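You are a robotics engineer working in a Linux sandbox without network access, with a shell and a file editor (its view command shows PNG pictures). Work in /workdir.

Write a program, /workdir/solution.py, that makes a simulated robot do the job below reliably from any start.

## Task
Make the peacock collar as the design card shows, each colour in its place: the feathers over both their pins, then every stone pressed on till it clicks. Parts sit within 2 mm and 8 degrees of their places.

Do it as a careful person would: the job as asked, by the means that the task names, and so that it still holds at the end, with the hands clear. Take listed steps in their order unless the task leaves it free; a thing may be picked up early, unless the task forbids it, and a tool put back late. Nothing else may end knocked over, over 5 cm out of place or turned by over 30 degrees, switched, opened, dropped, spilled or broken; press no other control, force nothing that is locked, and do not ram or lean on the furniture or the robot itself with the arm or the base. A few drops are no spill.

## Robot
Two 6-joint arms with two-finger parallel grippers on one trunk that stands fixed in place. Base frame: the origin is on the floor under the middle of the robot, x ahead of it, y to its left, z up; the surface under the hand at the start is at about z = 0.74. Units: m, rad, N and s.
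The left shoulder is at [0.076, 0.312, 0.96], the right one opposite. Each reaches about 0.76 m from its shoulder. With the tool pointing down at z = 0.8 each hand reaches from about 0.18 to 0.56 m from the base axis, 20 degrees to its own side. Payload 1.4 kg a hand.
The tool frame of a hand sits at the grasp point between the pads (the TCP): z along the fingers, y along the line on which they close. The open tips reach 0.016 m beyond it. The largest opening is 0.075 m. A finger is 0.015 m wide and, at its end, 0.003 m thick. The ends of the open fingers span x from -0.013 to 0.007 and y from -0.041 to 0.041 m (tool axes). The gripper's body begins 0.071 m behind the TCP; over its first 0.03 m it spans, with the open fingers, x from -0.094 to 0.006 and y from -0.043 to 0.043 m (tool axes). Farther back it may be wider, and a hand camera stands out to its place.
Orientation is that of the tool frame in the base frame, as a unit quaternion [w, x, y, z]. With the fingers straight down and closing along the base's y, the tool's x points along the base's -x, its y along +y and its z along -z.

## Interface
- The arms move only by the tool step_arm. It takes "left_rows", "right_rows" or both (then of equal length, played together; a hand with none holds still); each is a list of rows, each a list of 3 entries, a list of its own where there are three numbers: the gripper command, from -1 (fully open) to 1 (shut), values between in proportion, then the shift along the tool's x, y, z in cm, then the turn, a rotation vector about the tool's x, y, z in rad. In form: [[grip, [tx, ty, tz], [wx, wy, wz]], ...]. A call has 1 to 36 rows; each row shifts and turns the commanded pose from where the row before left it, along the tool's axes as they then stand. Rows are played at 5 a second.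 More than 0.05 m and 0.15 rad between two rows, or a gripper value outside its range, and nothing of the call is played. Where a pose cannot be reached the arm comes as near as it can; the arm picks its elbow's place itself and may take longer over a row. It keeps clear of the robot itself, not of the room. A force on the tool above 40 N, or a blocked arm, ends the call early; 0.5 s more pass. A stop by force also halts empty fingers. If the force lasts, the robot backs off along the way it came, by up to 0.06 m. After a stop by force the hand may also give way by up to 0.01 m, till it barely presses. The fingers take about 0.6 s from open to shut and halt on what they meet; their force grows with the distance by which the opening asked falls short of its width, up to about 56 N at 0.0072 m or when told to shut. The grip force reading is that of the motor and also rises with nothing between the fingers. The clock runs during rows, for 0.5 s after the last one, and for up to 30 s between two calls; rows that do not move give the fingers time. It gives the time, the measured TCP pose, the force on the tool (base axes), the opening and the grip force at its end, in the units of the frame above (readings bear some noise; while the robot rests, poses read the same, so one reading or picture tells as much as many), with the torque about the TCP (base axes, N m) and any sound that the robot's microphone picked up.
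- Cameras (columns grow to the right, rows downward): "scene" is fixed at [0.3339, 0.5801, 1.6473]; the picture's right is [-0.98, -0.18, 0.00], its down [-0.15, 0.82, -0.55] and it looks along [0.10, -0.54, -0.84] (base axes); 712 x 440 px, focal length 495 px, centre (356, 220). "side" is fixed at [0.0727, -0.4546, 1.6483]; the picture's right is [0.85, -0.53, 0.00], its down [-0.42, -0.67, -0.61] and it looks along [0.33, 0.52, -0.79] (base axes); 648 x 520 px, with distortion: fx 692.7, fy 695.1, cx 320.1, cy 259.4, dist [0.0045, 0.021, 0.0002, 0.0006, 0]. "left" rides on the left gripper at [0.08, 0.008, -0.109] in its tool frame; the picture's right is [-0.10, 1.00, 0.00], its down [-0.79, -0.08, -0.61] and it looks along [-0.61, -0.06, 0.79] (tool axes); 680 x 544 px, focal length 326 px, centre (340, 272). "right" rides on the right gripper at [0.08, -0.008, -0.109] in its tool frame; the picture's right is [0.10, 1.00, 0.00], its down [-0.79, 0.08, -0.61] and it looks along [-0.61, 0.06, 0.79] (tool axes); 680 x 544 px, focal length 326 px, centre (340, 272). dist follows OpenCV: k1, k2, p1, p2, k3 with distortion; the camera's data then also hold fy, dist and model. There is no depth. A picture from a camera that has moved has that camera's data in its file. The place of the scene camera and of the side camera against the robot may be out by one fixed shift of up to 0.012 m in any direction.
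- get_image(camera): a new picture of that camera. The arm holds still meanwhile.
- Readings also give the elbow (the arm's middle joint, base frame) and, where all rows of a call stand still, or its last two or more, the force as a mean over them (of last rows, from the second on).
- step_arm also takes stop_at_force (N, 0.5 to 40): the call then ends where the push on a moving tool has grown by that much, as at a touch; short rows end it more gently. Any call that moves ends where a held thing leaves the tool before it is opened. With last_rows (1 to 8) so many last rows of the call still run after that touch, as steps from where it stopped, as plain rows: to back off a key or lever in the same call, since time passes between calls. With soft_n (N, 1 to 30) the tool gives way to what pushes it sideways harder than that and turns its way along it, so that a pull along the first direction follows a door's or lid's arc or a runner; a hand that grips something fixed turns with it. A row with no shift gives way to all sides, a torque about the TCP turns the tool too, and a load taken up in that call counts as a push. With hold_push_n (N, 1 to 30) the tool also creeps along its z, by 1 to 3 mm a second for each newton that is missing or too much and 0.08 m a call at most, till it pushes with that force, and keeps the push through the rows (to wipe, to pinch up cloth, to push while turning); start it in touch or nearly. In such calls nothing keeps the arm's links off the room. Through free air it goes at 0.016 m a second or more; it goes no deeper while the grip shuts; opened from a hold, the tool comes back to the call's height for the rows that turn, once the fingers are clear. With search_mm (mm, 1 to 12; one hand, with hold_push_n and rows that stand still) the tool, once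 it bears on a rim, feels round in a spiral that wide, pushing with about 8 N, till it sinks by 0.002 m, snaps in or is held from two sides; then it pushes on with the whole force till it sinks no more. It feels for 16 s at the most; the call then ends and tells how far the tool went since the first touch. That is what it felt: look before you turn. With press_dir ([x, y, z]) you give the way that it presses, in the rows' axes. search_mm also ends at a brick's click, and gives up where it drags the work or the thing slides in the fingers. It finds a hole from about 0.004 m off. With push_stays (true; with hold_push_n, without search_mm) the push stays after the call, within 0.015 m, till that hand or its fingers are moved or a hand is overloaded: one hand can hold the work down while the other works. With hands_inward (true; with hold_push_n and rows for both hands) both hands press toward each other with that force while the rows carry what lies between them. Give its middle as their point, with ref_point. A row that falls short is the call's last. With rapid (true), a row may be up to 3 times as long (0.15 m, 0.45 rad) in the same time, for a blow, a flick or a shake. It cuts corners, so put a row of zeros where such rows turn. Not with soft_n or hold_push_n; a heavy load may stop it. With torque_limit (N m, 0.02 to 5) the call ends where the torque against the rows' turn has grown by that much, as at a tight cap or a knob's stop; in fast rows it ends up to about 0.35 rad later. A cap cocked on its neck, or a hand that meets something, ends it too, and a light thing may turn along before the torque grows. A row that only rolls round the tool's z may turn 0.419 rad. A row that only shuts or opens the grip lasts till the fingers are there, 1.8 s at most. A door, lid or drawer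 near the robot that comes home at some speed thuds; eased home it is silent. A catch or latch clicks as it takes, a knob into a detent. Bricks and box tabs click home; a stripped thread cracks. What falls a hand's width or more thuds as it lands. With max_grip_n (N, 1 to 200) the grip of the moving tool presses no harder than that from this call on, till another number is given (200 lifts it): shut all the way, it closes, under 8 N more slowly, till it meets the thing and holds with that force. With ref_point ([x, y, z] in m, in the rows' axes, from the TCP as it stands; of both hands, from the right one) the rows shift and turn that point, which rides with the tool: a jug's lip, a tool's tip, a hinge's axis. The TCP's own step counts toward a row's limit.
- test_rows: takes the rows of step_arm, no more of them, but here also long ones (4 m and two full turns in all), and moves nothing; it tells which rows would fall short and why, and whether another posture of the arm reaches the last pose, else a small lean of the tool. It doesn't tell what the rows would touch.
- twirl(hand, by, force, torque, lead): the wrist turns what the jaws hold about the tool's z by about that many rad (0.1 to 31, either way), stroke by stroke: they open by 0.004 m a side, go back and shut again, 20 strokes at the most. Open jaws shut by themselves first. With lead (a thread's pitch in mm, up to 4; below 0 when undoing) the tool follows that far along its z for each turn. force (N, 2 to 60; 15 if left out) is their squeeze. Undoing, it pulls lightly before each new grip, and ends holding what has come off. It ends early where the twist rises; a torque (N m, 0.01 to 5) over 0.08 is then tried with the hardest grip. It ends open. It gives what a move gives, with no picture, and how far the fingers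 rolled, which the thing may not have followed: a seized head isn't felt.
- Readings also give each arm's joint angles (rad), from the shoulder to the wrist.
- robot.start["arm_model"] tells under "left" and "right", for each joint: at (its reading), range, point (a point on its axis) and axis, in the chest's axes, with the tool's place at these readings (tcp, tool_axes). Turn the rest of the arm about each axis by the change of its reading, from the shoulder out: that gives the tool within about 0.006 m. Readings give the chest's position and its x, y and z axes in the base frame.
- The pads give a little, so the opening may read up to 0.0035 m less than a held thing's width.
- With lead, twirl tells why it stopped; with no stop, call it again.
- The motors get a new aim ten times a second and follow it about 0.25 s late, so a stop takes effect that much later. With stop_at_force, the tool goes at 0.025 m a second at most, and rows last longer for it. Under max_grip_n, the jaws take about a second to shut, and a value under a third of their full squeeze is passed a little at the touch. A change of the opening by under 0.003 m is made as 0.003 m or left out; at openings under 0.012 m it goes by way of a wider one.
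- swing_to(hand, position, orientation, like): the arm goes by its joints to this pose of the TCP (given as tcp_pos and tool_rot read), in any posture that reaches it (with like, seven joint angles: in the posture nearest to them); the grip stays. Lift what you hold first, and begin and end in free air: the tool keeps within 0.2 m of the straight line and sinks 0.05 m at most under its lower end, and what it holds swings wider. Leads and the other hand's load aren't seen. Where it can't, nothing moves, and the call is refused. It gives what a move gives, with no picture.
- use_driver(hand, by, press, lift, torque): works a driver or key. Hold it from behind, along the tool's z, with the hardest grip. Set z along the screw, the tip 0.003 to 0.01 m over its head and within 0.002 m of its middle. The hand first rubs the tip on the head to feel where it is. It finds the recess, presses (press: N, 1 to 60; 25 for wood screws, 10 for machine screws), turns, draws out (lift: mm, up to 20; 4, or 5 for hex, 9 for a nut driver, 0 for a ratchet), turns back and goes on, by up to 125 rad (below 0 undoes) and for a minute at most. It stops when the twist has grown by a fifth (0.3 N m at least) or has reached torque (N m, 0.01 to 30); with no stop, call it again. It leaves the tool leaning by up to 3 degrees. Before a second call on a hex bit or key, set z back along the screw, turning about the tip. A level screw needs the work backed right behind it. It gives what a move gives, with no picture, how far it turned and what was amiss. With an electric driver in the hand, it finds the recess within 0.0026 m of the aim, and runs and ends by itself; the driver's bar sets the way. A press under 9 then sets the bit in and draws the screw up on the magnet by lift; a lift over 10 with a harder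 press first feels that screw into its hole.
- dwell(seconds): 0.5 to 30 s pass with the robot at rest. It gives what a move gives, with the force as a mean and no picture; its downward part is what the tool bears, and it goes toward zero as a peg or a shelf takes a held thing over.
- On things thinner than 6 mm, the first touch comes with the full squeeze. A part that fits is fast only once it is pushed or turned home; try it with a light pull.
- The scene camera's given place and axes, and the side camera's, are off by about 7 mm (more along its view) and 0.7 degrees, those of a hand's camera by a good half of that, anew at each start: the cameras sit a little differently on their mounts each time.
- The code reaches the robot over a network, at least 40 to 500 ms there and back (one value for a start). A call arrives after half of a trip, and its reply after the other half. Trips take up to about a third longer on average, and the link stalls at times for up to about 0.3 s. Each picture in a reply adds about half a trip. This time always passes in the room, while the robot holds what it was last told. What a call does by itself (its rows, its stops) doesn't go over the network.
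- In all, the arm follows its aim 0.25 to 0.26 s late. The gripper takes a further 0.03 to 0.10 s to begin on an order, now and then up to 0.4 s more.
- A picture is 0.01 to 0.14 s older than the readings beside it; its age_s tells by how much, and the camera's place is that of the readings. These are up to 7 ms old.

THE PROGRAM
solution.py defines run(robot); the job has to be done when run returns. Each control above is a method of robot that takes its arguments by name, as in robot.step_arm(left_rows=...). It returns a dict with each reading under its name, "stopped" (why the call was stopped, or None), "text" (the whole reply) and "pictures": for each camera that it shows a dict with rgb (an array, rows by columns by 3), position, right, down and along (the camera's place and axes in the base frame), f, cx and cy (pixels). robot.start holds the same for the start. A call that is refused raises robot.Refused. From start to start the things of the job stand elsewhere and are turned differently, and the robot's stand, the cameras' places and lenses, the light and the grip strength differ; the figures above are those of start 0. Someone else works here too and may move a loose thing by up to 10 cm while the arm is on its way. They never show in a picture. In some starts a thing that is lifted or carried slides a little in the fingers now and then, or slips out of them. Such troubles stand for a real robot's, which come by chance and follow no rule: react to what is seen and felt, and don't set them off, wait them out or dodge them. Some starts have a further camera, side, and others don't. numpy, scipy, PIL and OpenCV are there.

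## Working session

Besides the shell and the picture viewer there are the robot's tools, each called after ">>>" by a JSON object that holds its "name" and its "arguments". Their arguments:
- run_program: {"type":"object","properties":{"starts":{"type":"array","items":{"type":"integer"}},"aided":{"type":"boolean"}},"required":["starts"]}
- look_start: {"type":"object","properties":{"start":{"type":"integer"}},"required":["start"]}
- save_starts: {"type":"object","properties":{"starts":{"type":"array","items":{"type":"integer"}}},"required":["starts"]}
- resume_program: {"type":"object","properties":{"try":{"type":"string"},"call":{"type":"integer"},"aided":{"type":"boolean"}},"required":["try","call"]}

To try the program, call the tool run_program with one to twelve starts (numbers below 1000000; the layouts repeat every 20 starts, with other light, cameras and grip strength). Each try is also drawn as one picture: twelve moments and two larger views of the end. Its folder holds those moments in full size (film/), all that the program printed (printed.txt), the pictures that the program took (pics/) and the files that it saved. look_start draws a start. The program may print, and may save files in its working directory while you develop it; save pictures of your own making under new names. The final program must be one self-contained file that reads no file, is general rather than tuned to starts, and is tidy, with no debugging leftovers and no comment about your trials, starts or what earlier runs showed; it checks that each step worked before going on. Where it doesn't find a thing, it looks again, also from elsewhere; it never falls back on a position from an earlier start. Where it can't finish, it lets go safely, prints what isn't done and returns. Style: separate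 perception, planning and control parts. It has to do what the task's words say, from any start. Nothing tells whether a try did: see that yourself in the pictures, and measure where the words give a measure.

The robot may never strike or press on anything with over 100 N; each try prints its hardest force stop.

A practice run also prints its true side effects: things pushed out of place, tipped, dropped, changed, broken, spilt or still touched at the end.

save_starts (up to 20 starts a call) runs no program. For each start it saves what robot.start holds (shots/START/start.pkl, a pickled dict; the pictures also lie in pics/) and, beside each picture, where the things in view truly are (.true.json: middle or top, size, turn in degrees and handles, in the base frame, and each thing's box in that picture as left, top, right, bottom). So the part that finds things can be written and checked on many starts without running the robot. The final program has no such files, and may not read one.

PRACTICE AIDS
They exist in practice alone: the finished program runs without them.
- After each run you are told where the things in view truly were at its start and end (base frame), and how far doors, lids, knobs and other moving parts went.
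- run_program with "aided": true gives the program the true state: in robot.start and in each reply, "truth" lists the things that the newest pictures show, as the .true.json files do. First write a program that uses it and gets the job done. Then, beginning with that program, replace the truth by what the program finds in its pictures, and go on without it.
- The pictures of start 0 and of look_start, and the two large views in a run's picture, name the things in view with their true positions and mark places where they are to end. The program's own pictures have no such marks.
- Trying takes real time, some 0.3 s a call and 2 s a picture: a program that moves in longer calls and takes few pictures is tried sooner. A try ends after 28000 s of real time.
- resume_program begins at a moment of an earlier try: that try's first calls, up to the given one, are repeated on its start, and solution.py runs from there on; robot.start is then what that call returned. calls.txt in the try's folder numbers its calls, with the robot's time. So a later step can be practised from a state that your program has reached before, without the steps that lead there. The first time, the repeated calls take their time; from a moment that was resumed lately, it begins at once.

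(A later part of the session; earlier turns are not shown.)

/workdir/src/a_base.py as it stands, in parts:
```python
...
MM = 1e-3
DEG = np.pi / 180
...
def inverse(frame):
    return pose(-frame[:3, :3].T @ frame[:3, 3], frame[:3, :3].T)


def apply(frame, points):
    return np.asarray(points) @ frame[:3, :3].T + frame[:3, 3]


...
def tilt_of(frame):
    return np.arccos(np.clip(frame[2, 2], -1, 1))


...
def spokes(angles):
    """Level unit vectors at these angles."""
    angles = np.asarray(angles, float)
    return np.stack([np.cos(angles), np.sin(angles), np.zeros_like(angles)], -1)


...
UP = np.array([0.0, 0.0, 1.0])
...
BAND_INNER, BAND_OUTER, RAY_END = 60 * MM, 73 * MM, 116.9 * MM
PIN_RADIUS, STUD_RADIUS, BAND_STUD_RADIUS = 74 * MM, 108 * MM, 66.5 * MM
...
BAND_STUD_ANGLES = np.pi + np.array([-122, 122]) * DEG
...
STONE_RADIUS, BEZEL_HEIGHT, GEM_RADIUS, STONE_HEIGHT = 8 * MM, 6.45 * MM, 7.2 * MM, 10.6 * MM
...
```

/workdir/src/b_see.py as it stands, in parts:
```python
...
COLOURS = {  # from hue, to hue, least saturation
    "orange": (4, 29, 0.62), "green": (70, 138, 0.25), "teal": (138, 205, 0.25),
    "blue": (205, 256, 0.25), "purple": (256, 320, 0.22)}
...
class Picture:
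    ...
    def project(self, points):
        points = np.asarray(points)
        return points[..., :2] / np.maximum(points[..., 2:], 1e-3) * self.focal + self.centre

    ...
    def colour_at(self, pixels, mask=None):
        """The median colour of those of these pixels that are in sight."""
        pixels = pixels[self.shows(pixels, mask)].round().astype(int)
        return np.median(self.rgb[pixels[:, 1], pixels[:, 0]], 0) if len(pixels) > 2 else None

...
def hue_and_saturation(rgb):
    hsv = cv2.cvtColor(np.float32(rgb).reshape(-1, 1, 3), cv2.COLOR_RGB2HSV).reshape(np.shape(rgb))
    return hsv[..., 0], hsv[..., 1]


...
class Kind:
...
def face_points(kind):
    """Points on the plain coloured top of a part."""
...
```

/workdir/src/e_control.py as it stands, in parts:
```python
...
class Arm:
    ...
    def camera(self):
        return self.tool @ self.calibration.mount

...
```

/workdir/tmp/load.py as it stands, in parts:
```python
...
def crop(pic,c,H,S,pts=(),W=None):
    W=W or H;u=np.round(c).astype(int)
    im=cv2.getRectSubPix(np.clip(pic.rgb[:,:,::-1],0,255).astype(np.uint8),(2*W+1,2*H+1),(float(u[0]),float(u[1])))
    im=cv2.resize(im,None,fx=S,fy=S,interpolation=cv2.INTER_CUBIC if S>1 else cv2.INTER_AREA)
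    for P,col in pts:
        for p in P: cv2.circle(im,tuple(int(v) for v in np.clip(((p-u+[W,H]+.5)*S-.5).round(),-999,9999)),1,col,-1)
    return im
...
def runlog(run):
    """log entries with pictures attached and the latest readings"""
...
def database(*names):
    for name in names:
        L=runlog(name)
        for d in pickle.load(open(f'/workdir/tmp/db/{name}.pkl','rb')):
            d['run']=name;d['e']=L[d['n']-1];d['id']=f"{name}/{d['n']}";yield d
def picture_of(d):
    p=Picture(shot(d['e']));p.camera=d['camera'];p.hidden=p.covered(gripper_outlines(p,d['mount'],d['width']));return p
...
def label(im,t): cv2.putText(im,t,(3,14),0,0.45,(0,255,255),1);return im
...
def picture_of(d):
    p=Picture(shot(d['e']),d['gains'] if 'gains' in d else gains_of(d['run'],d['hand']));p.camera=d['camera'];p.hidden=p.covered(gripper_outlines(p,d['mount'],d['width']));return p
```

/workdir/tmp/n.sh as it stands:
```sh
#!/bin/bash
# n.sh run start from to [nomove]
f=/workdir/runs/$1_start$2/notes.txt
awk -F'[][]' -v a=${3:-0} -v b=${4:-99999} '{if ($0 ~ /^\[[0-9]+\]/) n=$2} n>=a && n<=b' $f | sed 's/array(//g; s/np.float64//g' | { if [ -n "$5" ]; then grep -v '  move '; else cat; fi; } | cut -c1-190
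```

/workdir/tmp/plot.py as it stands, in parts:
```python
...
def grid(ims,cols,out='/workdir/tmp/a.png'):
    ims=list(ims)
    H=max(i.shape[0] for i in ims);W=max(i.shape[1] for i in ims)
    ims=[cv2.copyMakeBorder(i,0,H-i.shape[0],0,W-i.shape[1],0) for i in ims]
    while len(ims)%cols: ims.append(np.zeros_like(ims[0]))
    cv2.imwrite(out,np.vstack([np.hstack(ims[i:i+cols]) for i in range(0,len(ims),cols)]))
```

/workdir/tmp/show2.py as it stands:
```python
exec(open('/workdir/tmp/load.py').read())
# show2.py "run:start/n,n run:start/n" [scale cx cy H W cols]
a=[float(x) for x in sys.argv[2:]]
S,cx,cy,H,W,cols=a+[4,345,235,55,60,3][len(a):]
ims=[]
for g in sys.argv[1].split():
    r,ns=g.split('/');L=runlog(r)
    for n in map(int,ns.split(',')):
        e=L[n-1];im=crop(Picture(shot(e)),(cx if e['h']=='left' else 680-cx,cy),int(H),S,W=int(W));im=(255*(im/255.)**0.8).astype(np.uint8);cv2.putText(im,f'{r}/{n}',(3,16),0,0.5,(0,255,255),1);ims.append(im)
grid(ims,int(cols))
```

```bash
cd /workdir; cat >> tmp/load.py <<'E'
R18=['018:%d'%s for s in range(26,38)]
E
cat > tmp/t33.py <<'E'
exec(open('/workdir/tmp/load.py').read())
out=[]
for d in database(*R18):
    p=None
    for f in d['fits']:
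        if f['seen'] is None or 'find_parts' not in f['by'] and 'sits' not in f['by'] and 'listcomp' not in f['by']: continue
        p=p or picture_of(d);kind=Kind(*f['kind'])
        c=p.colour_at(p.project(apply(f['seen'],face_points(kind))))
        h,s=hue_and_saturation(c[None]);eye=inverse(f['seen'])[:3,3]
        w=p.camera@f['seen']
        b=None
        if not kind.is_feather:
            fa=np.arctan2(eye[1],eye[0]);pts=np.concatenate([spokes(fa+np.linspace(-50,50,7)*DEG)*STONE_RADIUS+z*MM*UP for z in (2,3.5,5)])
            b=p.colour_at(p.project(apply(f['seen'],pts)))
        out.append(dict(id=d['id'],by=f['by'],kind=kind.name,col=kind.colour,h=h[0],s=s[0],c=c,share=f['share'],obl=np.hypot(*eye[:2])/eye[2],dist=np.linalg.norm(eye),w=w[:3,3],tilt=tilt_of(w)/DEG,b=b,seen=f['seen']))
pickle.dump(out,open('tmp/col.pkl','wb'))
for k in ('feather','stone'):
  for c in COLOURS:
    o=[x for x in out if x['kind']==k and x['col']==c and x['share']>0.72]
    if o: print(k,c,len(o),'hue',np.percentile([x['h'] for x in o],[0,1,5,50,95,99,100]).round(),'sat',np.percentile([x['s'] for x in o],[0,1,5,50]))
E
python3 tmp/t33.py; tmp/n.sh 018 26 216 219 | cut -c1-150;  tmp/n.sh 018 35 226 229 | cut -c1-150; tmp/n.sh 018 35 327 464 | grep -v move| cut -c1-170
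```

```text
feather green 344 hue [ 69.  73.  85. 113. 117. 234. 249.] sat [0.11 0.17 0.3  0.64]
feather teal 182 hue [ 26.  33.  64. 176. 179. 180. 181.] sat [0.42 0.49 0.54 0.73]
feather blue 85 hue [ 83.  89. 100. 228. 236. 236. 237.] sat [0.31 0.34 0.38 0.72]
feather purple 208 hue [  1.   1.   7. 282. 285. 286. 289.] sat [0.45 0.48 0.5  0.6 ]
stone orange 264 hue [18. 19. 19. 21. 24. 24. 28.] sat [0.62 0.75 0.79 0.84]
stone green 121 hue [101. 103. 105. 109. 112. 113. 114.] sat [0.5  0.52 0.55 0.61]
stone teal 209 hue [168. 168. 169. 173. 176. 179. 179.] sat [0.53 0.54 0.55 0.63]
stone blue 311 hue [229. 230. 230. 232. 234. 236. 237.] sat [0.55 0.6  0.63 0.7 ]
stone purple 4 hue [277. 277. 278. 287. 308. 311. 312.] sat [0.48 0.48 0.49 0.54]
[216]    -> True
[216] == right teal stone on the band's left stud try 1 from [ 421.2 -213.3  766.6]
[217]   move right dq [-1.6 -1.6  1.9 -3.8 -1.5 -0.3] dx [ 0.5 -0.2  0.2] lag [  4.   11.9   7.  -13.9  10.3   8.7] F 1.7
[218]    -> False
[218] == right teal stone on the band's right stud try 1 from [ 353.9 -273.9  755.5]
[219]   move right dq [ 0.3  2.4 -4.1  4.4  1.1  2.2] dx [0.2 0.  0.2] lag [  4.2  12.1   6.8 -13.4  10.5   8.7] F 0.7
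[226]    -> True
[226] == right teal stone on the band's left stud try 1 from [ 506.5 -213.5  767.7]
[227]   move right dq [-2.5  1.9 -4.3  7.8  1.3 -0.5] dx [-0.2 -1.4 -0.2] lag [  5.1  12.6  11.1 -12.5   8.1   9.2] F 0.3
[228]    -> False
[228] == right teal stone on the band's right stud try 1 from [ 440.2 -268.8  754.3]
[229]   move right dq [ 0.4  0.9  4.4 -4.3 -2.5 -4. ] dx [-0.9  0.3 -1.2] lag [  5.4  12.4  11.6 -13.5   7.9   9.3] F 1.6
[327]    -> True
[327] == left teal stone on the band's left stud try 2 from [406.9 340.9 755.5]
[329]     teal stone 1.0 59 [409.5 342.9 754.3   0.1  -0.2  -0.1]
[331]   before grip 1.0 59 [-3.1  0.4  0.6] [ 2.8 -1.  -1.6 -1.2 -4.5 -0. ]
[333]   before grip 1.0 59 [-1.8 -0.4 -1.1] [ 0.9  0.6 -0.3 -0.3 -0.1 -0. ]
[334]   width 0.0153 54.1 [2.  0.  1.1 0.  0.  0. ] pitch 0.45 elbow 2.393
[337]   held (0.92, 35, [-0.2, -0.2,  0.1,  0. ,  0.9,  0. ])) (0.92, 35, [-0.4, -0.2,  0.1,  0. ,  1.7,  0. ]))
[337]   collar 0.98 176 [ 0.8 -0.2 -0.3 -0.   0.   0.2]
[339]   held (0.82, 31, [ 0.6, -0.1, -0.2,  0. ,  0.3, -0. ])) (0.79, 30, [ 0.5, -0.2, -0.2,  0. ,  0.9, -0. ]))
[339]   collar 0.91 149 [-0.9  0.3 -0.9  0.1  0.2 -0.2]
[339]   PART-SLOT [ 3.3 -0.5  1.8  0.  -1.6  0.1] lead [0. 0.]
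[341]   held (0.76, 29, [ 0.2, -0.2, -0. ,  0.1,  0.6,  0. ])) (0.79, 30, [-0. , -0.2, -0. ,  0.1,  1.3,  0. ]))
[341]   collar 0.93 153 [ 0.1  0.5 -0.4  0.   0.  -0.1]
[341]   PART-SLOT [-1.2  2.   3.7  0.  -0.2  0.4] lead [-1.6  0.3]
[343]   held (0.87, 33, [ 0.3, -0.1, -0. ,  0. ,  0. , -0. ])) (0.87, 33, [ 0.2, -0.2, -0. ,  0. ,  0.1, -0. ]))
[343]   collar 0.93 158 [-1.   0.  -0.9  0.1  0.1 -0.2]
[343]   PART-SLOT [ 0.4  0.8  3.5 -0.  -1.2  0.2] lead [-1.2 -0.4]
[345]   held (0.82, 31, [ 0.4, -0.1, -0.1,  0.1, -0.5, -0. ])) (0.82, 31, [ 0.6, -0.1, -0.1,  0.1, -1.1, -0. ]))
[345]   collar 0.91 151 [-1.   0.7 -0.5  0.   0.3  0.1]
[345]   PART-SLOT [ 3.   0.2  2.3  0.1 -1.5 -0.1] lead [-1.3 -0.6]
[346]   press 12 [0.2, 0.6, 10.2] [ 2.  9. -5.  7.  2. -1.] [-1.8  0.1 -3.7]
[347]   press 18 [-0.5, 1.7, 18.4] [ 0.  9. -1.  8.  2. -3.] [-2.6  1.9 -4.9]
[348]   press 24 [0.9, 0.2, 22.0] [ 0.  9.  7. 12.  4. -3.] [-5.5  3.8 -7.5]
[349]   press 30 [0.2, -1.1, 26.9] [ 2. 18. 11. 12.  6. -5.] [ -8.4   4.7 -13.3]
[350]   press 36 [-1.6, 0.5, 31.2] [-4. 18. 16. 10.  7. -5.] [ -7.9   8.2 -14.6]
[353]   held (0.82, 31, [ 0.1, -0.2,  0. ,  0. , -0.1,  0. ])) (0.82, 31, [ 0.1, -0.2,  0. ,  0. , -0.1,  0. ]))
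[353]   collar 0.92 151 [-1.8  0.4 -0.3  0.1  0.1  0.3]
[353]   PART-SLOT [ 2.9 -0.4  2.2 -0.1 -0.3 -0.4] lead [-1.3 -0.6]
[354]   press 12 [-1.6, 0.7, 9.7] [  0.  14. -13.  16.   1.   1.] [-1.8  1.1 -4.4]
[355]   press 18 [-1.7, -0.3, 16.0] [-2. 14. -9. 17.  1.  0.] [-2.6  2.8 -5.7]
[356]   press 24 [-0.2, 1.0, 21.5] [ 0. 12.  0. 21.  3.  0.] [-6.   3.8 -7.5]
[357]   press 30 [0.1, 0.7, 26.9] [-2. 19.  8. 17.  5. -2.] [ -7.9   6.5 -13.2]
[358]   press 36 [-0.7, -0.3, 31.6] [-4. 21.  8. 21.  5. -4.] [ -8.5   8.2 -14.4]
[364]   collar 0.97 148 [-1.6  0.5  0.9  0.1  0.2  0.5]
[364]   sits? teal stone on the band's left stud ((0.95), 56, [ 2.4, -0.2, -0.9, -0.4,  0.1,  0. ]))
[366]   press 12 [0.7, 0.0, 10.2] [2. 2. 5. 3. 3. 0.] [-2.6  0.7 -2.7]
[367]   press 18 [0.1, -0.1, 15.4] [ 0.  4.  4.  9.  3. -2.] [-3.3  2.4 -3.8]
[368]   press 24 [0.1, 0.2, 21.5] [ 2.  2. 12. 12.  5.  0.] [-6.2  3.1 -5.3]
[369]   press 30 [-0.1, 0.5, 26.6] [ 0. 12. 16. 14.  5.  0.] [ -8.8   5.7 -11.6]
[370]   press 36 [-1.6, 0.0, 31.6] [ 0. 18.  9. 23.  9.  0.] [ -9.4   6.7 -13.2]
[374]   collar 0.96 153 [-0.7  0.2 -0.5  0.2  0.2 -0.1]
[374]   sits? teal stone on the band's left stud ((0.93), 55, [ 3.2, -0.5, -0.9, -0.2, -0.1, -0. ]))
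[376]   collar 0.91 177 [ 0.2  0.1 -0.2  0.1 -0.   0.1]
[376]   sits? teal stone on the band's left stud ((0.93), 55, [ 2.4, -1.6, -0.5, -0.4, -0.4,  0. ]))
[378]   collar 0.96 88 [0.7 0.4 0.4 0.1 0.1 0. ]
[378]   sits? teal stone on the band's left stud ((0.92), 54, [ 1.8,  0.1,  0.7, -0.1, -0.1,  0. ]))
[380]   collar 0.92 77 [-0.6  0.2 -0.7  0.   0.3  0. ]
[380]   sits? teal stone on the band's left stud ((0.9), 53, [ 1.1, -0.6,  1.1, -0.4, -0.5,  0. ]))
[380]    -> False
[382]   collar 0.98 138 [-0.8 -2.6  3.1 -0.4  0.1 -0.5]
[384]   collar 0.98 310 [ 0.2  1.8 -0.2 -0.1  0.2 -0.1]
[384]     teal stone 0.81 48 [552.6  39.9 753.4  -0.3   0.1  -0.2]
[384] == left teal stone on the band's left stud try 3 from [551.5  39.9 754.4]
[386]     teal stone 0.92 54 [545.5  39.2 757.   -0.2  -0.7   0. ]
[388]   before grip 0.92 54 [ 1.9  0.5 -1.4] [-1.5  0.2  1.8 -0.1 -0.6 -0. ]
[390]   before grip 0.95 56 [-0.9  0.  -1.4] [-0.7  0.4  0.4 -0.2 -0.2 -0. ]
[392]   before grip 0.9 53 [-1.3  0.1  1. ] [ 1.9 -0.9  0.6 -0.  -0.3 -0. ]
[393]   width 0.0153 54.0 [ 1.4  0.  -0.9  0.   0.   0. ] pitch 0.45 elbow 1.206
[396]   held (0.82, 31, [ 2.5, -0.4,  0.4,  0.2, -0.2,  0. ])) (0.87, 33, [ 2.8, -0.4,  0.5,  0.2, -1.6,  0. ]))
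[396]   collar 0.92 163 [-1.  -0.2 -1.8  0.1  0.2  0.2]
[398]   held (0.79, 30, [ 3.2, -0.3,  0.3,  0.1, -1. ,  0. ])) (0.84, 32, [ 3.5, -0.3,  0.3,  0.1, -2.4, -0. ]))
[398]   collar 0.9 150 [-0.7 -0.3 -0.8 -0.   0.1 -0.2]
[398]   PART-SLOT [ 1.4  0.7  1.5 -0.1 -1.   0. ] lead [0. 0.]
[399]   press 12 [0.0, 1.3, 13.9] [-4.  0.  4.  2.  2. -4.] [-0.3  3.2 -1.3]
[400]   press 18 [-1.2, 0.9, 18.1] [-5.  0.  7.  6.  2. -4.] [-1.7  4.6 -2.4]
[401]   press 24 [-2.0, 1.2, 22.5] [ 0. 12. -5. 21.  5. -4.] [-4.4  3.5 -6. ]
[402]   press 30 [-1.1, -0.9, 26.2] [-2. 21.  4. 23.  7. -4.] [ -8.2   7.1 -13.3]
[403]   press 36 [-1.1, 0.3, 31.9] [-2. 22.  6. 25.  9. -4.] [ -9.2   8.  -14.5]
[406]   held None None
[406]   collar 0.92 153 [ 0.1 -0.1 -0.1 -0.  -0.1 -0.2]
[406]   PART-SLOT [ 1.1  0.6 -0.3  0.2 -0.2  0.2] lead [0. 0.]
[407]   press 12 [0.7, -0.3, 13.7] [-2.  3.  5.  2.  2. -2.] [-1.6  2.6 -3.1]
[408]   press 18 [0.2, -0.1, 16.5] [-2.  3.  5.  5.  2. -2.] [-2.2  2.9 -3.3]
[409]   press 24 [0.7, 0.9, 22.7] [-2.  5.  7. 16.  2. -2.] [-5.4  4.6 -5.5]
[410]   press 30 [-1.8, 1.8, 26.7] [ 0. 24. -9. 35.  5. -2.] [ -8.2   5.4 -11.7]
[411]   press 36 [-0.7, 0.2, 31.7] [ 1. 22. -2. 35.  5. -2.] [-10.1   5.9 -12.6]
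[417]   collar 0.96 158 [ 0.6  0.1  1.  -0.  -0.   0.1]
[417]   sits? teal stone on the band's left stud None
[419]   collar 0.91 170 [-0.1  0.  -0.2  0.  -0.   0.1]
[419]   sits? teal stone on the band's left stud None
[421]   collar 0.95 83 [-0.6 -0.3 -0.2  0.1  0.2 -0.1]
[421]   sits? teal stone on the band's left stud None
[423]   collar 0.96 77 [-0.1 -0.3  0.3 -0.   0.1  0.1]
[423]   sits? teal stone on the band's left stud None
[423]    -> False
[425]   collar 0.95 139 [ 0.4 -0.8  1.8 -0.2  0.  -0.4]
[427]   collar 0.98 306 [-1.   1.3 -0.1 -0.1  0.3 -0.2]
[427]     teal stone 0.8 47 [547.2  44.5 753.9  -0.   -0.   -0.2]
[427] == left teal stone on the band's left stud try 4 from [547.1  44.5 754. ]
[429]     teal stone 0.85 50 [540.9  42.7 760.4 -12.3 -18.9  -0. ]
[431]   before grip 0.75 44 [1.2 1.  0.2] [-1.2  0.3 -0.2  0.1 -0.2  0. ]
[432]   width 0.015 54.2 [-1.   0.  -0.2  0.   0.   0. ] pitch 0.4 elbow 1.759
[435]   held (0.91, 39, [ 0.4, -0. , -0.2,  0.1, -1. ,  0. ])) (0.88, 37, [ 0.7,  0. , -0.3,  0.1, -2.4, -0. ]))
[435]   collar 0.91 157 [-0.1 -0.6 -0.4  0.1 -0.1  0.1]
[437]   held (0.81, 35, [ 0.4, -0.1, -0.2,  0. , -1.2, -0. ])) (0.81, 35, [ 0.6, -0.1, -0.2,  0.1, -2.3, -0. ]))
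[437]   collar 0.92 155 [ 0.1  0.4 -0.6  0.   0.1  0.2]
[437]   PART-SLOT [ 1.1  1.   5.4 -0.2 -0.5 -0.1] lead [0. 0.]
[439]   held (0.88, 38, [ 0.3, -0.1, -0.2,  0. , -1.2,  0. ])) (0.86, 37, [ 0.7, -0. , -0.2,  0.1, -2.7, -0. ]))
[439]   collar 0.92 155 [-0.1  0.  -0.6  0.1  0.   0.1]
[439]   PART-SLOT [ 0.7  1.3  5.5 -0.1 -0.3  0. ] lead [-0.5 -0.5]
[441]   held (0.86, 36, [ 0.4,  0. , -0.2,  0.1, -1.1, -0. ])) (0.86, 36, [ 0.6,  0. , -0.2,  0.1, -2.1, -0. ]))
[441]   collar 0.88 150 [-0.8  0.2 -1.5  0.1  0.2 -0. ]
[441]   PART-SLOT [ 0.2  0.4  4.5 -0.  -0.4 -0. ] lead [-0.8 -1. ]
[443]   held (0.88, 37, [ 0.6,  0.1, -0.3,  0.1, -1. , -0. ])) (0.88, 36, [ 0.8, -0. , -0.2,  0.1, -2.5, -0. ]))
[443]   collar 0.91 154 [-0.3 -0.1 -0.4  0.   0.1 -0.1]
[443]   PART-SLOT [ 1.2 -0.6  5.   0.1 -0.5  0.2] lead [-0.8 -1. ]
[445]   held (0.81, 34, [ 0.7,  0.1, -0.3,  0.1, -1. , -0. ])) (0.85, 35, [ 1. , -0. , -0.2,  0.1, -3. , -0. ]))
[445]   collar 0.89 151 [-0.   0.6 -0.9  0.1  0.2  0.1]
[445]   PART-SLOT [ 0.6 -1.3  4.7 -0.1 -0.6 -0.2] lead [-1.1 -0.9]
[447]   held (0.88, 38, [ 0.6, -0. , -0.3,  0.1, -0.8,  0. ])) (0.88, 37, [ 0.8, -0.1, -0.3,  0.1, -1.6,  0. ]))
[447]   collar 0.89 150 [-0.2  0.5 -0.9  0.   0.1 -0.1]
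[447]   PART-SLOT [ 0.  -1.6  4.6  0.1 -0.1  0.2] lead [-1.2 -0.7]
[449]   held (0.9, 38, [ 0.7, -0. , -0.3,  0.1, -1.1,  0. ])) (0.88, 36, [ 1. , -0. , -0.3,  0.1, -2.9, -0. ]))
[449]   collar 0.89 153 [ 0.2  0.9 -0.7  0.   0.1  0.1]
[449]   PART-SLOT [-0.2 -2.1  4.9  0.  -0.3  0.1] lead [-1.2 -0.4]
[451]   held (0.81, 34, [ 0.4, -0. , -0.2,  0.1, -0.4, -0. ])) (0.79, 34, [ 0.6, -0. , -0.3,  0.1, -1. , -0. ]))
[451]   collar 0.91 153 [-0.2  0.3 -0.8  0.1  0.1  0.1]
[451]   PART-SLOT [ 1.3 -0.5  5.1 -0.1  0.2 -0.2] lead [-1.2  0.1]
[453]   held (0.88, 37, [ 0.5,  0.1, -0.2,  0.1, -1. , -0. ])) (0.9, 38, [ 0.8,  0. , -0.3,  0.1, -2.4, -0. ]))
[453]   collar 0.91 163 [ 0.6  0.3 -1.1 -0.  -0.1  0. ]
[453]   PART-SLOT [-4.  -0.8  5.9 -0.2 -0.1 -0.1] lead [-1.4  0.2]
[455]   held (0.86, 36, [ 0.5,  0. , -0.2,  0.1, -1. ,  0. ])) (0.86, 36, [ 0.7, -0. , -0.2,  0.1, -2.1,  0. ]))
[455]   collar 0.89 153 [ 0.7  0.4 -0.7  0.1  0.1 -0.5]
[455]   PART-SLOT [-0.9 -0.4  2.5  0.  -0.3  0.2] lead [-0.6  0.3]
[456]   press 12 [-0.2, 0.0, 10.5] [-2.  0.  6.  0.  0. -2.] [-1.   1.9 -1.7]
[457]   HEARD snap
[457]   press 18 [-0.2, 2.2, 14.8] [0. 5. 4. 5. 1. 0.] [-2.8  1.7 -4. ]
[461]    -> True
[461] == inspect
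[463]   collar 0.97 299 [ 1.2 -0.3  1.4 -0.   0.1 -0.5]
[463]   sits? purple feather on ray 1 ((0.93), 53, [-0.1,  0. ,  0.1, -0.5,  0. , -0.1]))
[463]   sits? green feather on ray 2 ((0.97), 60, [ 0.3,  0.1,  0.2,  0. , -0.1, -0.5]))
[463]   sits? teal feather on ray 3 ((0.96), 66, [ 0.4,  0.3, -0.1,  0.9, -0.3,  0.8]))
[463]   sits? green feather on ray 4 ((0.96), 68, [ 0. ,  0.2,  0.2,  0.4, -0.1,  0.8]))
[463]   sits? large blue feather on ray 5 ((0.97), 62, [-0.1,  0. , -0.1,  0.4,  0. , -0.6]))
[463]   sits? green feather on ray 6 ((0.96), 65, [ 0. , -0.3, -0.1, -0.5, -0.4,  0.8]))
[463]   sits? teal feather on ray 7 ((0.95), 61, [ 0.3, -0.4, -0.1, -0.4, -0.4,  0.6]))
[463]   sits? green feather on ray 8 ((1.0), 61, [ 0.2,  0.1,  0.3, -0.6, -0.2,  0.1]))
[463]   sits? purple feather on ray 9 ((0.93), 51, [ 0.3,  0. ,  0.3,  0.1,  0.1, -0.3]))
[463]   sits? orange stone on ray 1 ((0.93), 55, [-1.7,  3.3, -2.4,  0.3,  0.1,  0. ]))
[463]   sits? blue stone on ray 2 ((0.97), 57, [-0.2,  1.1, -0.6, -0.1, -0. , -0. ]))
[463]   sits? orange stone on ray 3 ((0.88), 52, [ 0. ,  0.4, -0.3,  0.6, -0.3,  0. ]))
[463]   sits? blue stone on ray 4 ((1.0), 59, [-0.2, -0.1,  0.7,  0.7, -0.3,  0. ]))
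[463]   sits? green stone on ray 5 ((1.0), 59, [ 0.5,  0. , -0.9,  0. ,  0.2, -0. ]))
[463]   sits? blue stone on ray 6 ((0.98), 58, [ 0.1, -0.2,  0. , -0.5, -0.6, -0. ]))
[463]   sits? orange stone on ray 7 ((0.92), 54, [-0. , -0.6, -0.3, -0.9, -0.2,  0. ]))
[463]   sits? blue stone on ray 8 ((1.0), 59, [-0.4, -2. , -1.3, -0.1, -0. ,  0. ]))
[463]   sits? orange stone on ray 9 ((0.97), 57, [-2.1, -3.9, -2.5, -0.4,  0.3,  0. ]))
[463]   sits? teal stone on the band's left stud ((0.85), 50, [ 3.5,  0.7, -1.9, -0.2,  0.2,  0. ]))
[463]   sits? teal stone on the band's right stud ((0.85), 50, [ 2.4, -0.7, -1.1,  0. ,  0.5, -0. ]))
```

```bash
cd /workdir; python3 tmp/show2.py "018:35/337,339,341,345,353,398,406,437,441,453,455,364" 3.4 340 235 45 50 4; cp tmp/a.png tmp/b.png; python3 tmp/show2.py "018:35/345,364,376,380,417,429" 0.66 340 272 272 340 3; cat > tmp/tr.py <<'E'
exec(open('/workdir/tmp/load.py').read())
L=runlog(sys.argv[1]);a,b=map(int,sys.argv[2:4]);x,y=map(float,sys.argv[4:6])
for e in L[a-1:b]:
    t=[(t['name'],np.round(t['centre'],4).tolist(),t.get('yaw'),t.get('tilt')) for t in e['r'].get('truth',[]) if np.hypot(t['centre'][0]-x,t['centre'][1]-y)<0.02]
    if t: print(e['n'],t)
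E
python3 tmp/tr.py 018:35 337 464 0.535 0.04
```

```text
(no output)
```

View /workdir/tmp/b.png

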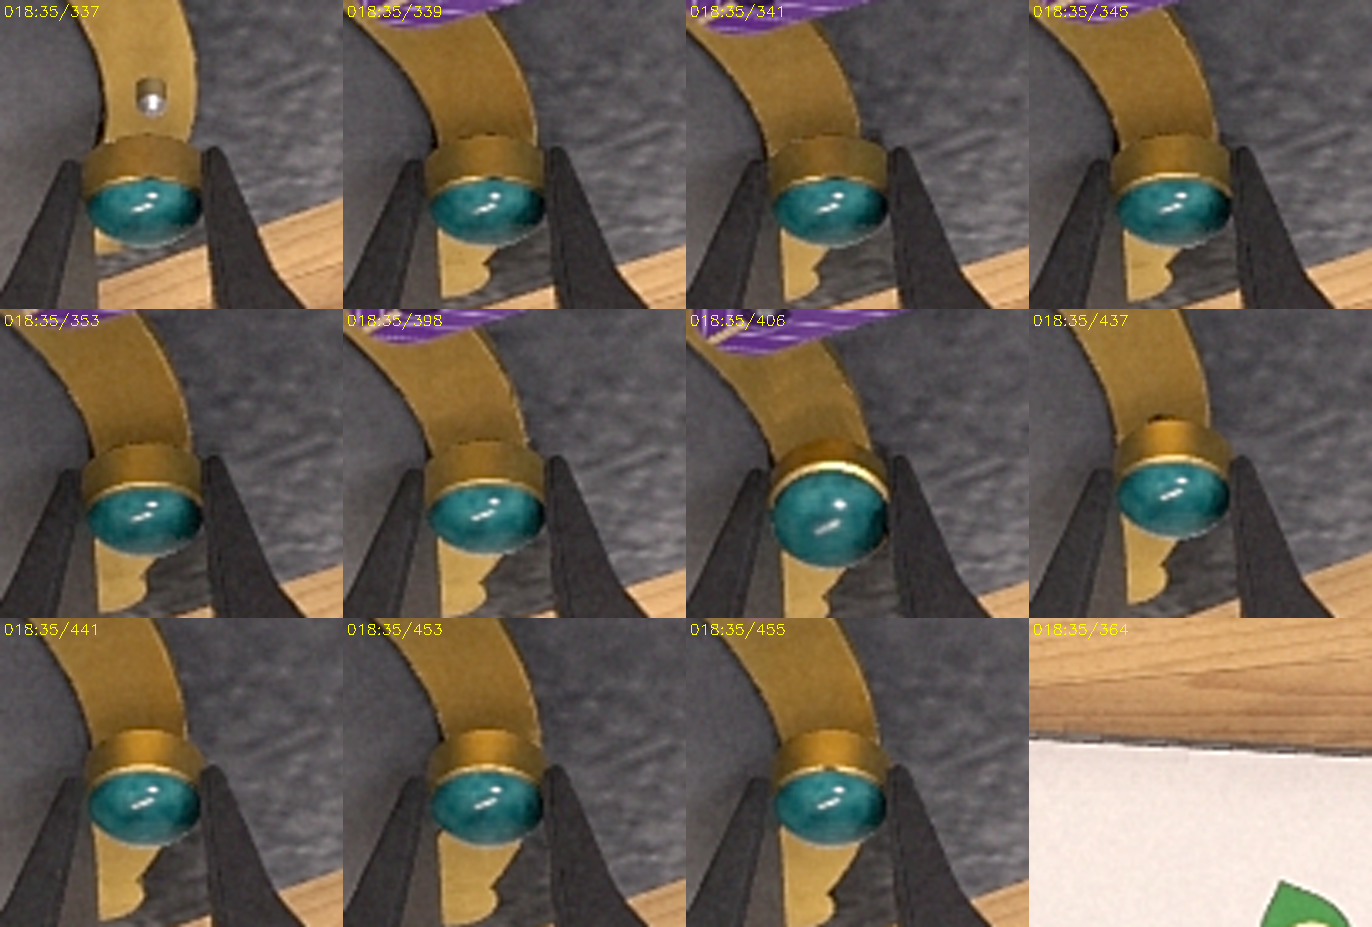

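View /workdir/tmp/a.png

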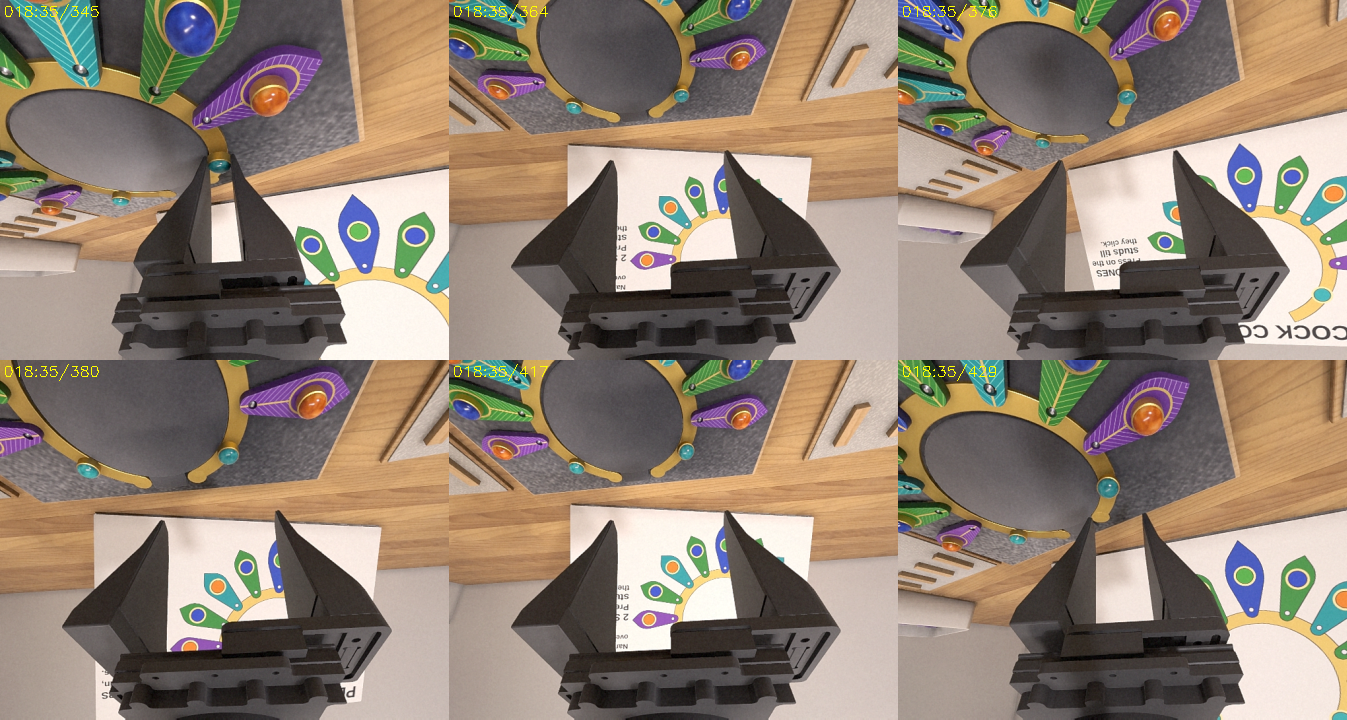

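```bash
cd /workdir; python3 - <<'E'
exec(open('/workdir/tmp/load.py').read())
L=runlog('018:35')
for n in (337,339,344,345,346,364,376,380,429):
    e=L[n-1];print(n,e['name'],list(e['r'].keys())[-3:],[(t['name'][:6],np.round(t['centre'],3).tolist()) for t in e['r'].get('truth',[])][9:])
print(L[344]['r'].get('truth',[None])[0])
print(pickle.load(open('runs/018_start35/start.pkl','rb'))['truth'])
E
ls runs/018_start35 | head -20; ls runs/018_start35/pics | head; cat tmp/stat.py
```

```text
337 get_image ['text', 'taken', 'truth'] [('snap s', [0.391, -0.018, 0.771]), ('snap s', [0.4, 0.026, 0.771]), ('snap s', [0.461, -0.117, 0.771]), ('snap s', [0.423, 0.06, 0.771]), ('snap s', [0.457, 0.083, 0.771]), ('snap s', [0.402, -0.062, 0.771]), ('snap s', [0.497, 0.092, 0.771])]
339 get_image ['text', 'taken', 'truth'] [('snap s', [0.391, -0.018, 0.771]), ('snap s', [0.399, 0.026, 0.771]), ('snap s', [0.461, -0.117, 0.771]), ('snap s', [0.422, 0.06, 0.771]), ('snap s', [0.456, 0.084, 0.771]), ('snap s', [0.402, -0.062, 0.771]), ('snap s', [0.497, 0.092, 0.771])]
344 step_arm ['chest position', 'chest axes', 'truth'] [('snap s', [0.391, -0.018, 0.771]), ('snap s', [0.399, 0.026, 0.771]), ('snap s', [0.461, -0.117, 0.771]), ('snap s', [0.422, 0.06, 0.771]), ('snap s', [0.456, 0.084, 0.771]), ('snap s', [0.401, -0.062, 0.771]), ('snap s', [0.496, 0.093, 0.771])]
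345 get_image ['text', 'taken', 'truth'] [('snap s', [0.391, -0.018, 0.771]), ('snap s', [0.399, 0.026, 0.771]), ('snap s', [0.461, -0.117, 0.771]), ('snap s', [0.422, 0.06, 0.771]), ('snap s', [0.456, 0.084, 0.771]), ('snap s', [0.401, -0.062, 0.771]), ('snap s', [0.496, 0.093, 0.771])]
346 step_arm ['chest position', 'chest axes', 'truth'] [('snap s', [0.391, -0.018, 0.771]), ('snap s', [0.399, 0.026, 0.771]), ('snap s', [0.461, -0.117, 0.771]), ('snap s', [0.422, 0.06, 0.771]), ('snap s', [0.456, 0.084, 0.771]), ('snap s', [0.401, -0.062, 0.771]), ('snap s', [0.496, 0.092, 0.771])]
364 get_image ['text', 'taken', 'truth'] [('snap s', [0.39, -0.019, 0.771]), ('snap s', [0.398, 0.025, 0.771]), ('snap s', [0.46, -0.117, 0.771]), ('snap s', [0.421, 0.06, 0.771]), ('snap s', [0.425, -0.095, 0.771]), ('snap s', [0.454, 0.083, 0.771]), ('snap s', [0.401, -0.062, 0.771])]
376 get_image ['text', 'taken', 'truth'] [('snap s', [0.39, -0.019, 0.771]), ('snap s', [0.398, 0.026, 0.771]), ('snap s', [0.46, -0.117, 0.771]), ('snap s', [0.421, 0.06, 0.771]), ('snap s', [0.425, -0.095, 0.771]), ('snap s', [0.455, 0.083, 0.771]), ('snap s', [0.401, -0.062, 0.771])]
380 get_image ['text', 'taken', 'truth'] [('snap s', [0.39, -0.019, 0.771]), ('snap s', [0.398, 0.026, 0.771]), ('snap s', [0.46, -0.117, 0.771]), ('snap s', [0.421, 0.06, 0.771]), ('snap s', [0.455, 0.083, 0.771]), ('snap s', [0.401, -0.062, 0.771]), ('snap s', [0.495, 0.092, 0.771])]
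429 get_image ['text', 'taken', 'truth'] [('snap s', [0.39, -0.019, 0.771]), ('snap s', [0.398, 0.025, 0.771]), ('snap s', [0.46, -0.117, 0.771]), ('snap s', [0.421, 0.06, 0.771]), ('snap s', [0.455, 0.083, 0.771]), ('snap s', [0.401, -0.063, 0.771]), ('snap s', [0.495, 0.092, 0.771])]
{'name': 'large feather drop', 'centre': [0.394, -0.018, 0.762], 'size': [0.078, 0.034, 0.006], 'yaw': -179.0, 'tilt': 0, 'foot_top_z': [0.759, 0.765]}
[{'name': 'large feather drop', 'centre': [0.394, -0.215, 0.758], 'size': [0.078, 0.034, 0.006], 'yaw': 178.0, 'tilt': 0, 'foot_top_z': [0.755, 0.761]}, {'name': 'feather drop', 'centre': [0.527, 0.259, 0.758], 'size': [0.065, 0.027, 0.006], 'yaw': -173.0, 'tilt': 0, 'foot_top_z': [0.755, 0.761]}, {'name': 'feather drop', 'centre': [0.534, -0.317, 0.758], 'size': [0.065, 0.027, 0.006], 'yaw': 178.0, 'tilt': 0, 'foot_top_z': [0.755, 0.761]}, {'name': 'feather drop', 'centre': [0.514, 0.363, 0.758], 'size': [0.065, 0.027, 0.006], 'yaw': -173.0, 'tilt': 0, 'foot_top_z': [0.755, 0.761]}, {'name': 'feather drop', 'centre': [0.538, -0.213, 0.758], 'size': [0.065, 0.027, 0.006], 'yaw': 178.0, 'tilt': 0, 'foot_top_z': [0.755, 0.761]}, {'name': 'feather drop', 'centre': [0.533, 0.208, 0.758], 'size': [0.065, 0.027, 0.006], 'yaw': -173.0, 'tilt': 0, 'foot_top_z': [0.755, 0.761]}, {'name': 'feather drop', 'centre': [0.532, -0.368, 0.758], 'size': [0.065, 0.027, 0.006], 'yaw': 178.0, 'tilt': 0, 'foot_top_z': [0.755, 0.761]}, {'name': 'feather drop', 'centre': [0.52, 0.312, 0.758], 'size': [0.065, 0.027, 0.006], 'yaw': -173.0, 'tilt': 0, 'foot_top_z': [0.755, 0.761]}, {'name': 'feather drop', 'centre': [0.536, -0.264, 0.758], 'size': [0.065, 0.027, 0.006], 'yaw': 178.0, 'tilt': 0, 'foot_top_z': [0.755, 0.761]}, {'name': 'snap stone', 'centre': [0.431, 0.249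, 0.76], 'size': [0.016, 0.016, 0.011], 'yaw': 97.0, 'tilt': 0, 'foot_top_z': [0.755, 0.766]}, {'name': 'snap stone', 'centre': [0.382, 0.193, 0.76], 'size': [0.016, 0.016, 0.011], 'yaw': 97.0, 'tilt': 0, 'foot_top_z': [0.755, 0.766]}, {'name': 'snap stone', 'centre': [0.437, -0.312, 0.76], 'size': [0.016, 0.016, 0.011], 'yaw': 88.0, 'tilt': 0, 'foot_top_z': [0.755, 0.766]}, {'name': 'snap stone', 'centre': [0.371, 0.287, 0.76], 'size': [0.016, 0.016, 0.011], 'yaw': 97.0, 'tilt': 0, 'foot_top_z': [0.755, 0.766]}, {'name': 'snap stone', 'centre': [0.381, -0.36, 0.76], 'size': [0.016, 0.016, 0.011], 'yaw': 88.0, 'tilt': 0, 'foot_top_z': [0.755, 0.766]}, {'name': 'snap stone', 'centre': [0.437, 0.199, 0.76], 'size': [0.016, 0.016, 0.011], 'yaw': 97.0, 'tilt': 0, 'foot_top_z': [0.755, 0.766]}, {'name': 'snap stone', 'centre': [0.384, -0.265, 0.76], 'size': [0.016, 0.016, 0.011], 'yaw': 88.0, 'tilt': 0, 'foot_top_z': [0.755, 0.766]}]
calls.txt
film
film.png
log.pkl
notes.txt
pics
printed.txt
solution.py
start.pkl
000_left.json
000_left.png
000_right.json
000_right.png
000_scene.json
000_scene.png
000_side.json
000_side.png
004_right.json
004_right.png
exec(open('/workdir/tmp/load.py').read())
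import collections
R=collections.defaultdict(list);cnt=collections.defaultdict(list)
for d in sorted(sum([glob.glob(f'runs/{r}_start*') for r in sys.argv[1:]],[])):
    if not os.path.exists(d+'/log.pkl'): continue
    L=pickle.load(open(d+'/log.pkl','rb'));seq=collections.defaultdict(list)
    for i,e in enumerate(L):
        k=e.get('keep',{})
        if 'off' in k: seq[k['kind'],k['slot']].append((i+1,rel(np.eye(4),k['off'])))
    for (kind,slot),v in seq.items():
        t=('large' if 'large' in kind else kind.split()[-1])+('_band' if 'band' in slot else '')
        cnt[t].append(len(v))
        for n,o in v: R[t,o[2]<3.2].append((d[5:],n,o))
for t,v in cnt.items(): print(t,np.bincount(v))
for (t,ok),v in sorted(R.items()):
    a=np.array([x[2] for x in v]);print(t,ok,len(a),'mean',a.mean(0),'sd',a.std(0))
    if not ok:
        for x in v[:30]: print('     ',*x)
```

```bash
cd /workdir; cat > tmp/t34.py <<'E'
exec(open('/workdir/tmp/load.py').read())
ims=[]
for name in R18:
  ds=list(database(name))
  for i,d in enumerate(ds):
    if d['held'] and d['held'][:2]==('stone','teal') and d['by']=='look_past' and ds[i-1]['by']!='look_past' and d['collars'][-1]['seen'] is not None:
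        p=picture_of(d);seen=d['collars'][-1]['seen']
        studs=spokes(BAND_STUD_ANGLES)*BAND_STUD_RADIUS
        s=min(studs,key=lambda s:np.linalg.norm(p.project(apply(seen,s))-(340,220)))
        ring=spokes(np.arange(24)*np.pi/12)
        pts=[(p.project(apply(seen,s+ring*2*MM)),(0,0,255)),(p.project(apply(seen,s+ring*2*MM+5*MM*UP)),(255,0,0))]
        a=np.arctan2(s[1],s[0])+np.linspace(-.25,.25,30)
        pts+=[(p.project(apply(seen,spokes(a)*r)),(0,255,0)) for r in (BAND_INNER,BAND_OUTER)]
        ims.append(label(crop(p,p.project(apply(seen,s)),20,5.5,pts),d['id']+d['hand'][0]))
grid(ims[:24],6)
E
python3 tmp/t34.py
```

```text
(no output)
```

View /workdir/tmp/a.png

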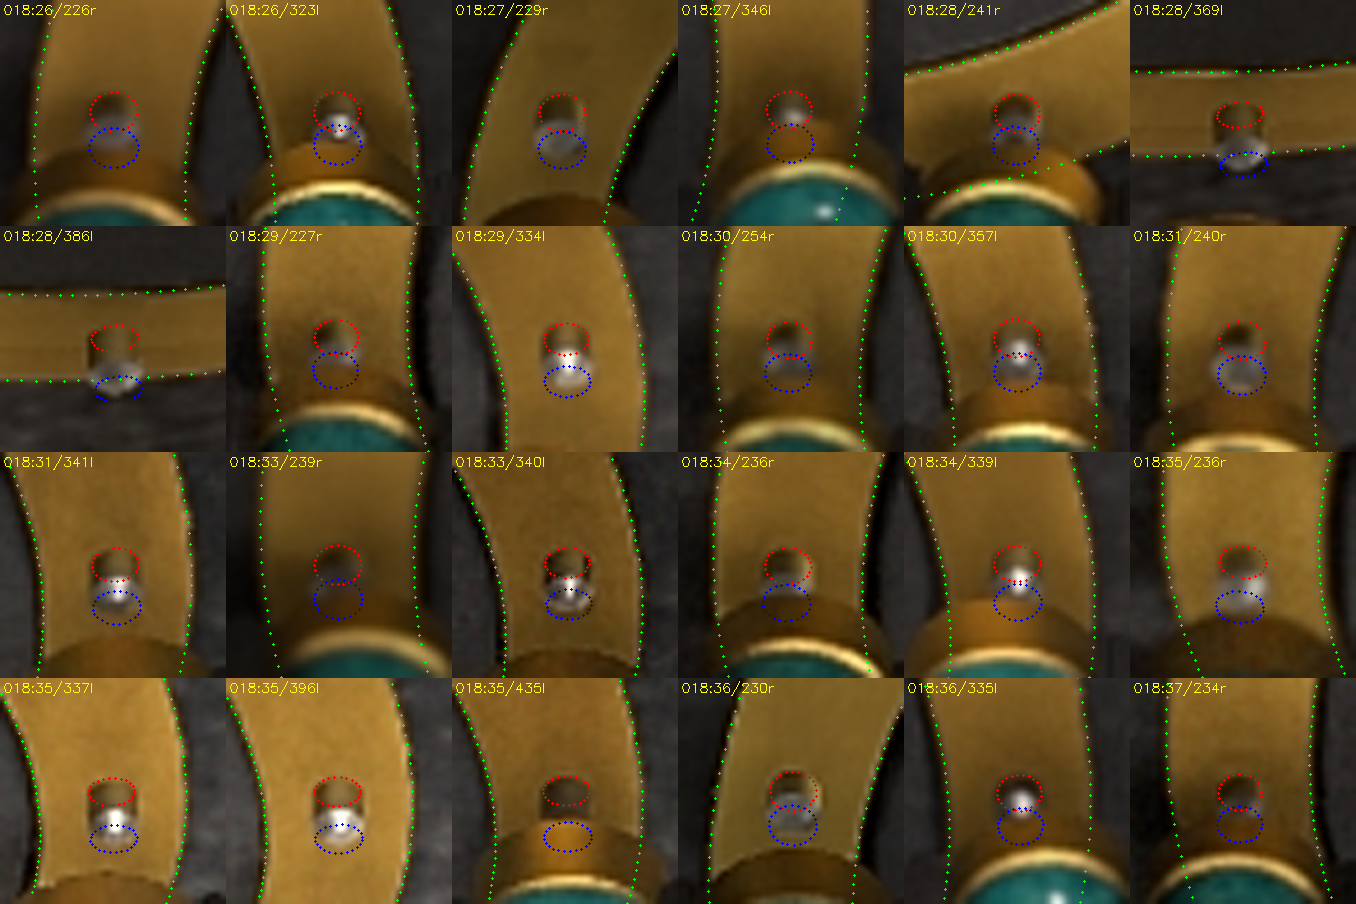

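```bash
cd /workdir; cat > tmp/t35.py <<'E'
exec(open('/workdir/tmp/load.py').read())
ims=[]
for name,n,a in (('018:28',369,-122),('018:28',369,-60),('018:28',369,-10),('018:35',337,60),('018:35',337,120),('018:35',337,-60),('018:35',337,-10),('018:35',337,170)):
    d=[d for d in database(name) if d['n']==n][0]
    p=picture_of(d);seen=d['collars'][-1]['seen'];p.rgb=255*(p.rgb/255)**0.6
    an=a*DEG+np.linspace(-.5,.5,24)
    pts=[(p.project(apply(seen,spokes(an)*r*MM+z*MM*UP)),c) for r,z,c in ((60,0,(0,255,0)),(59,0,(0,0,255)),(59,3,(255,0,0)))]
    ims.append(label(crop(p,p.project(apply(seen,spokes(a*DEG)*0.06)),28,6,pts),d['id']+' %d'%a))
grid(ims,4)
E
python3 tmp/t35.py; cat shots/0/pics/*scene*.true.json 2>/dev/null | python3 -c "
import json,sys
d=json.load(sys.stdin);print(type(d));[print(x) for x in (d if isinstance(d,list) else d.get('things',d))][:0]" | grep -v "feather\|stone" | cut -c1-300
```

```text
<class 'dict'>
```

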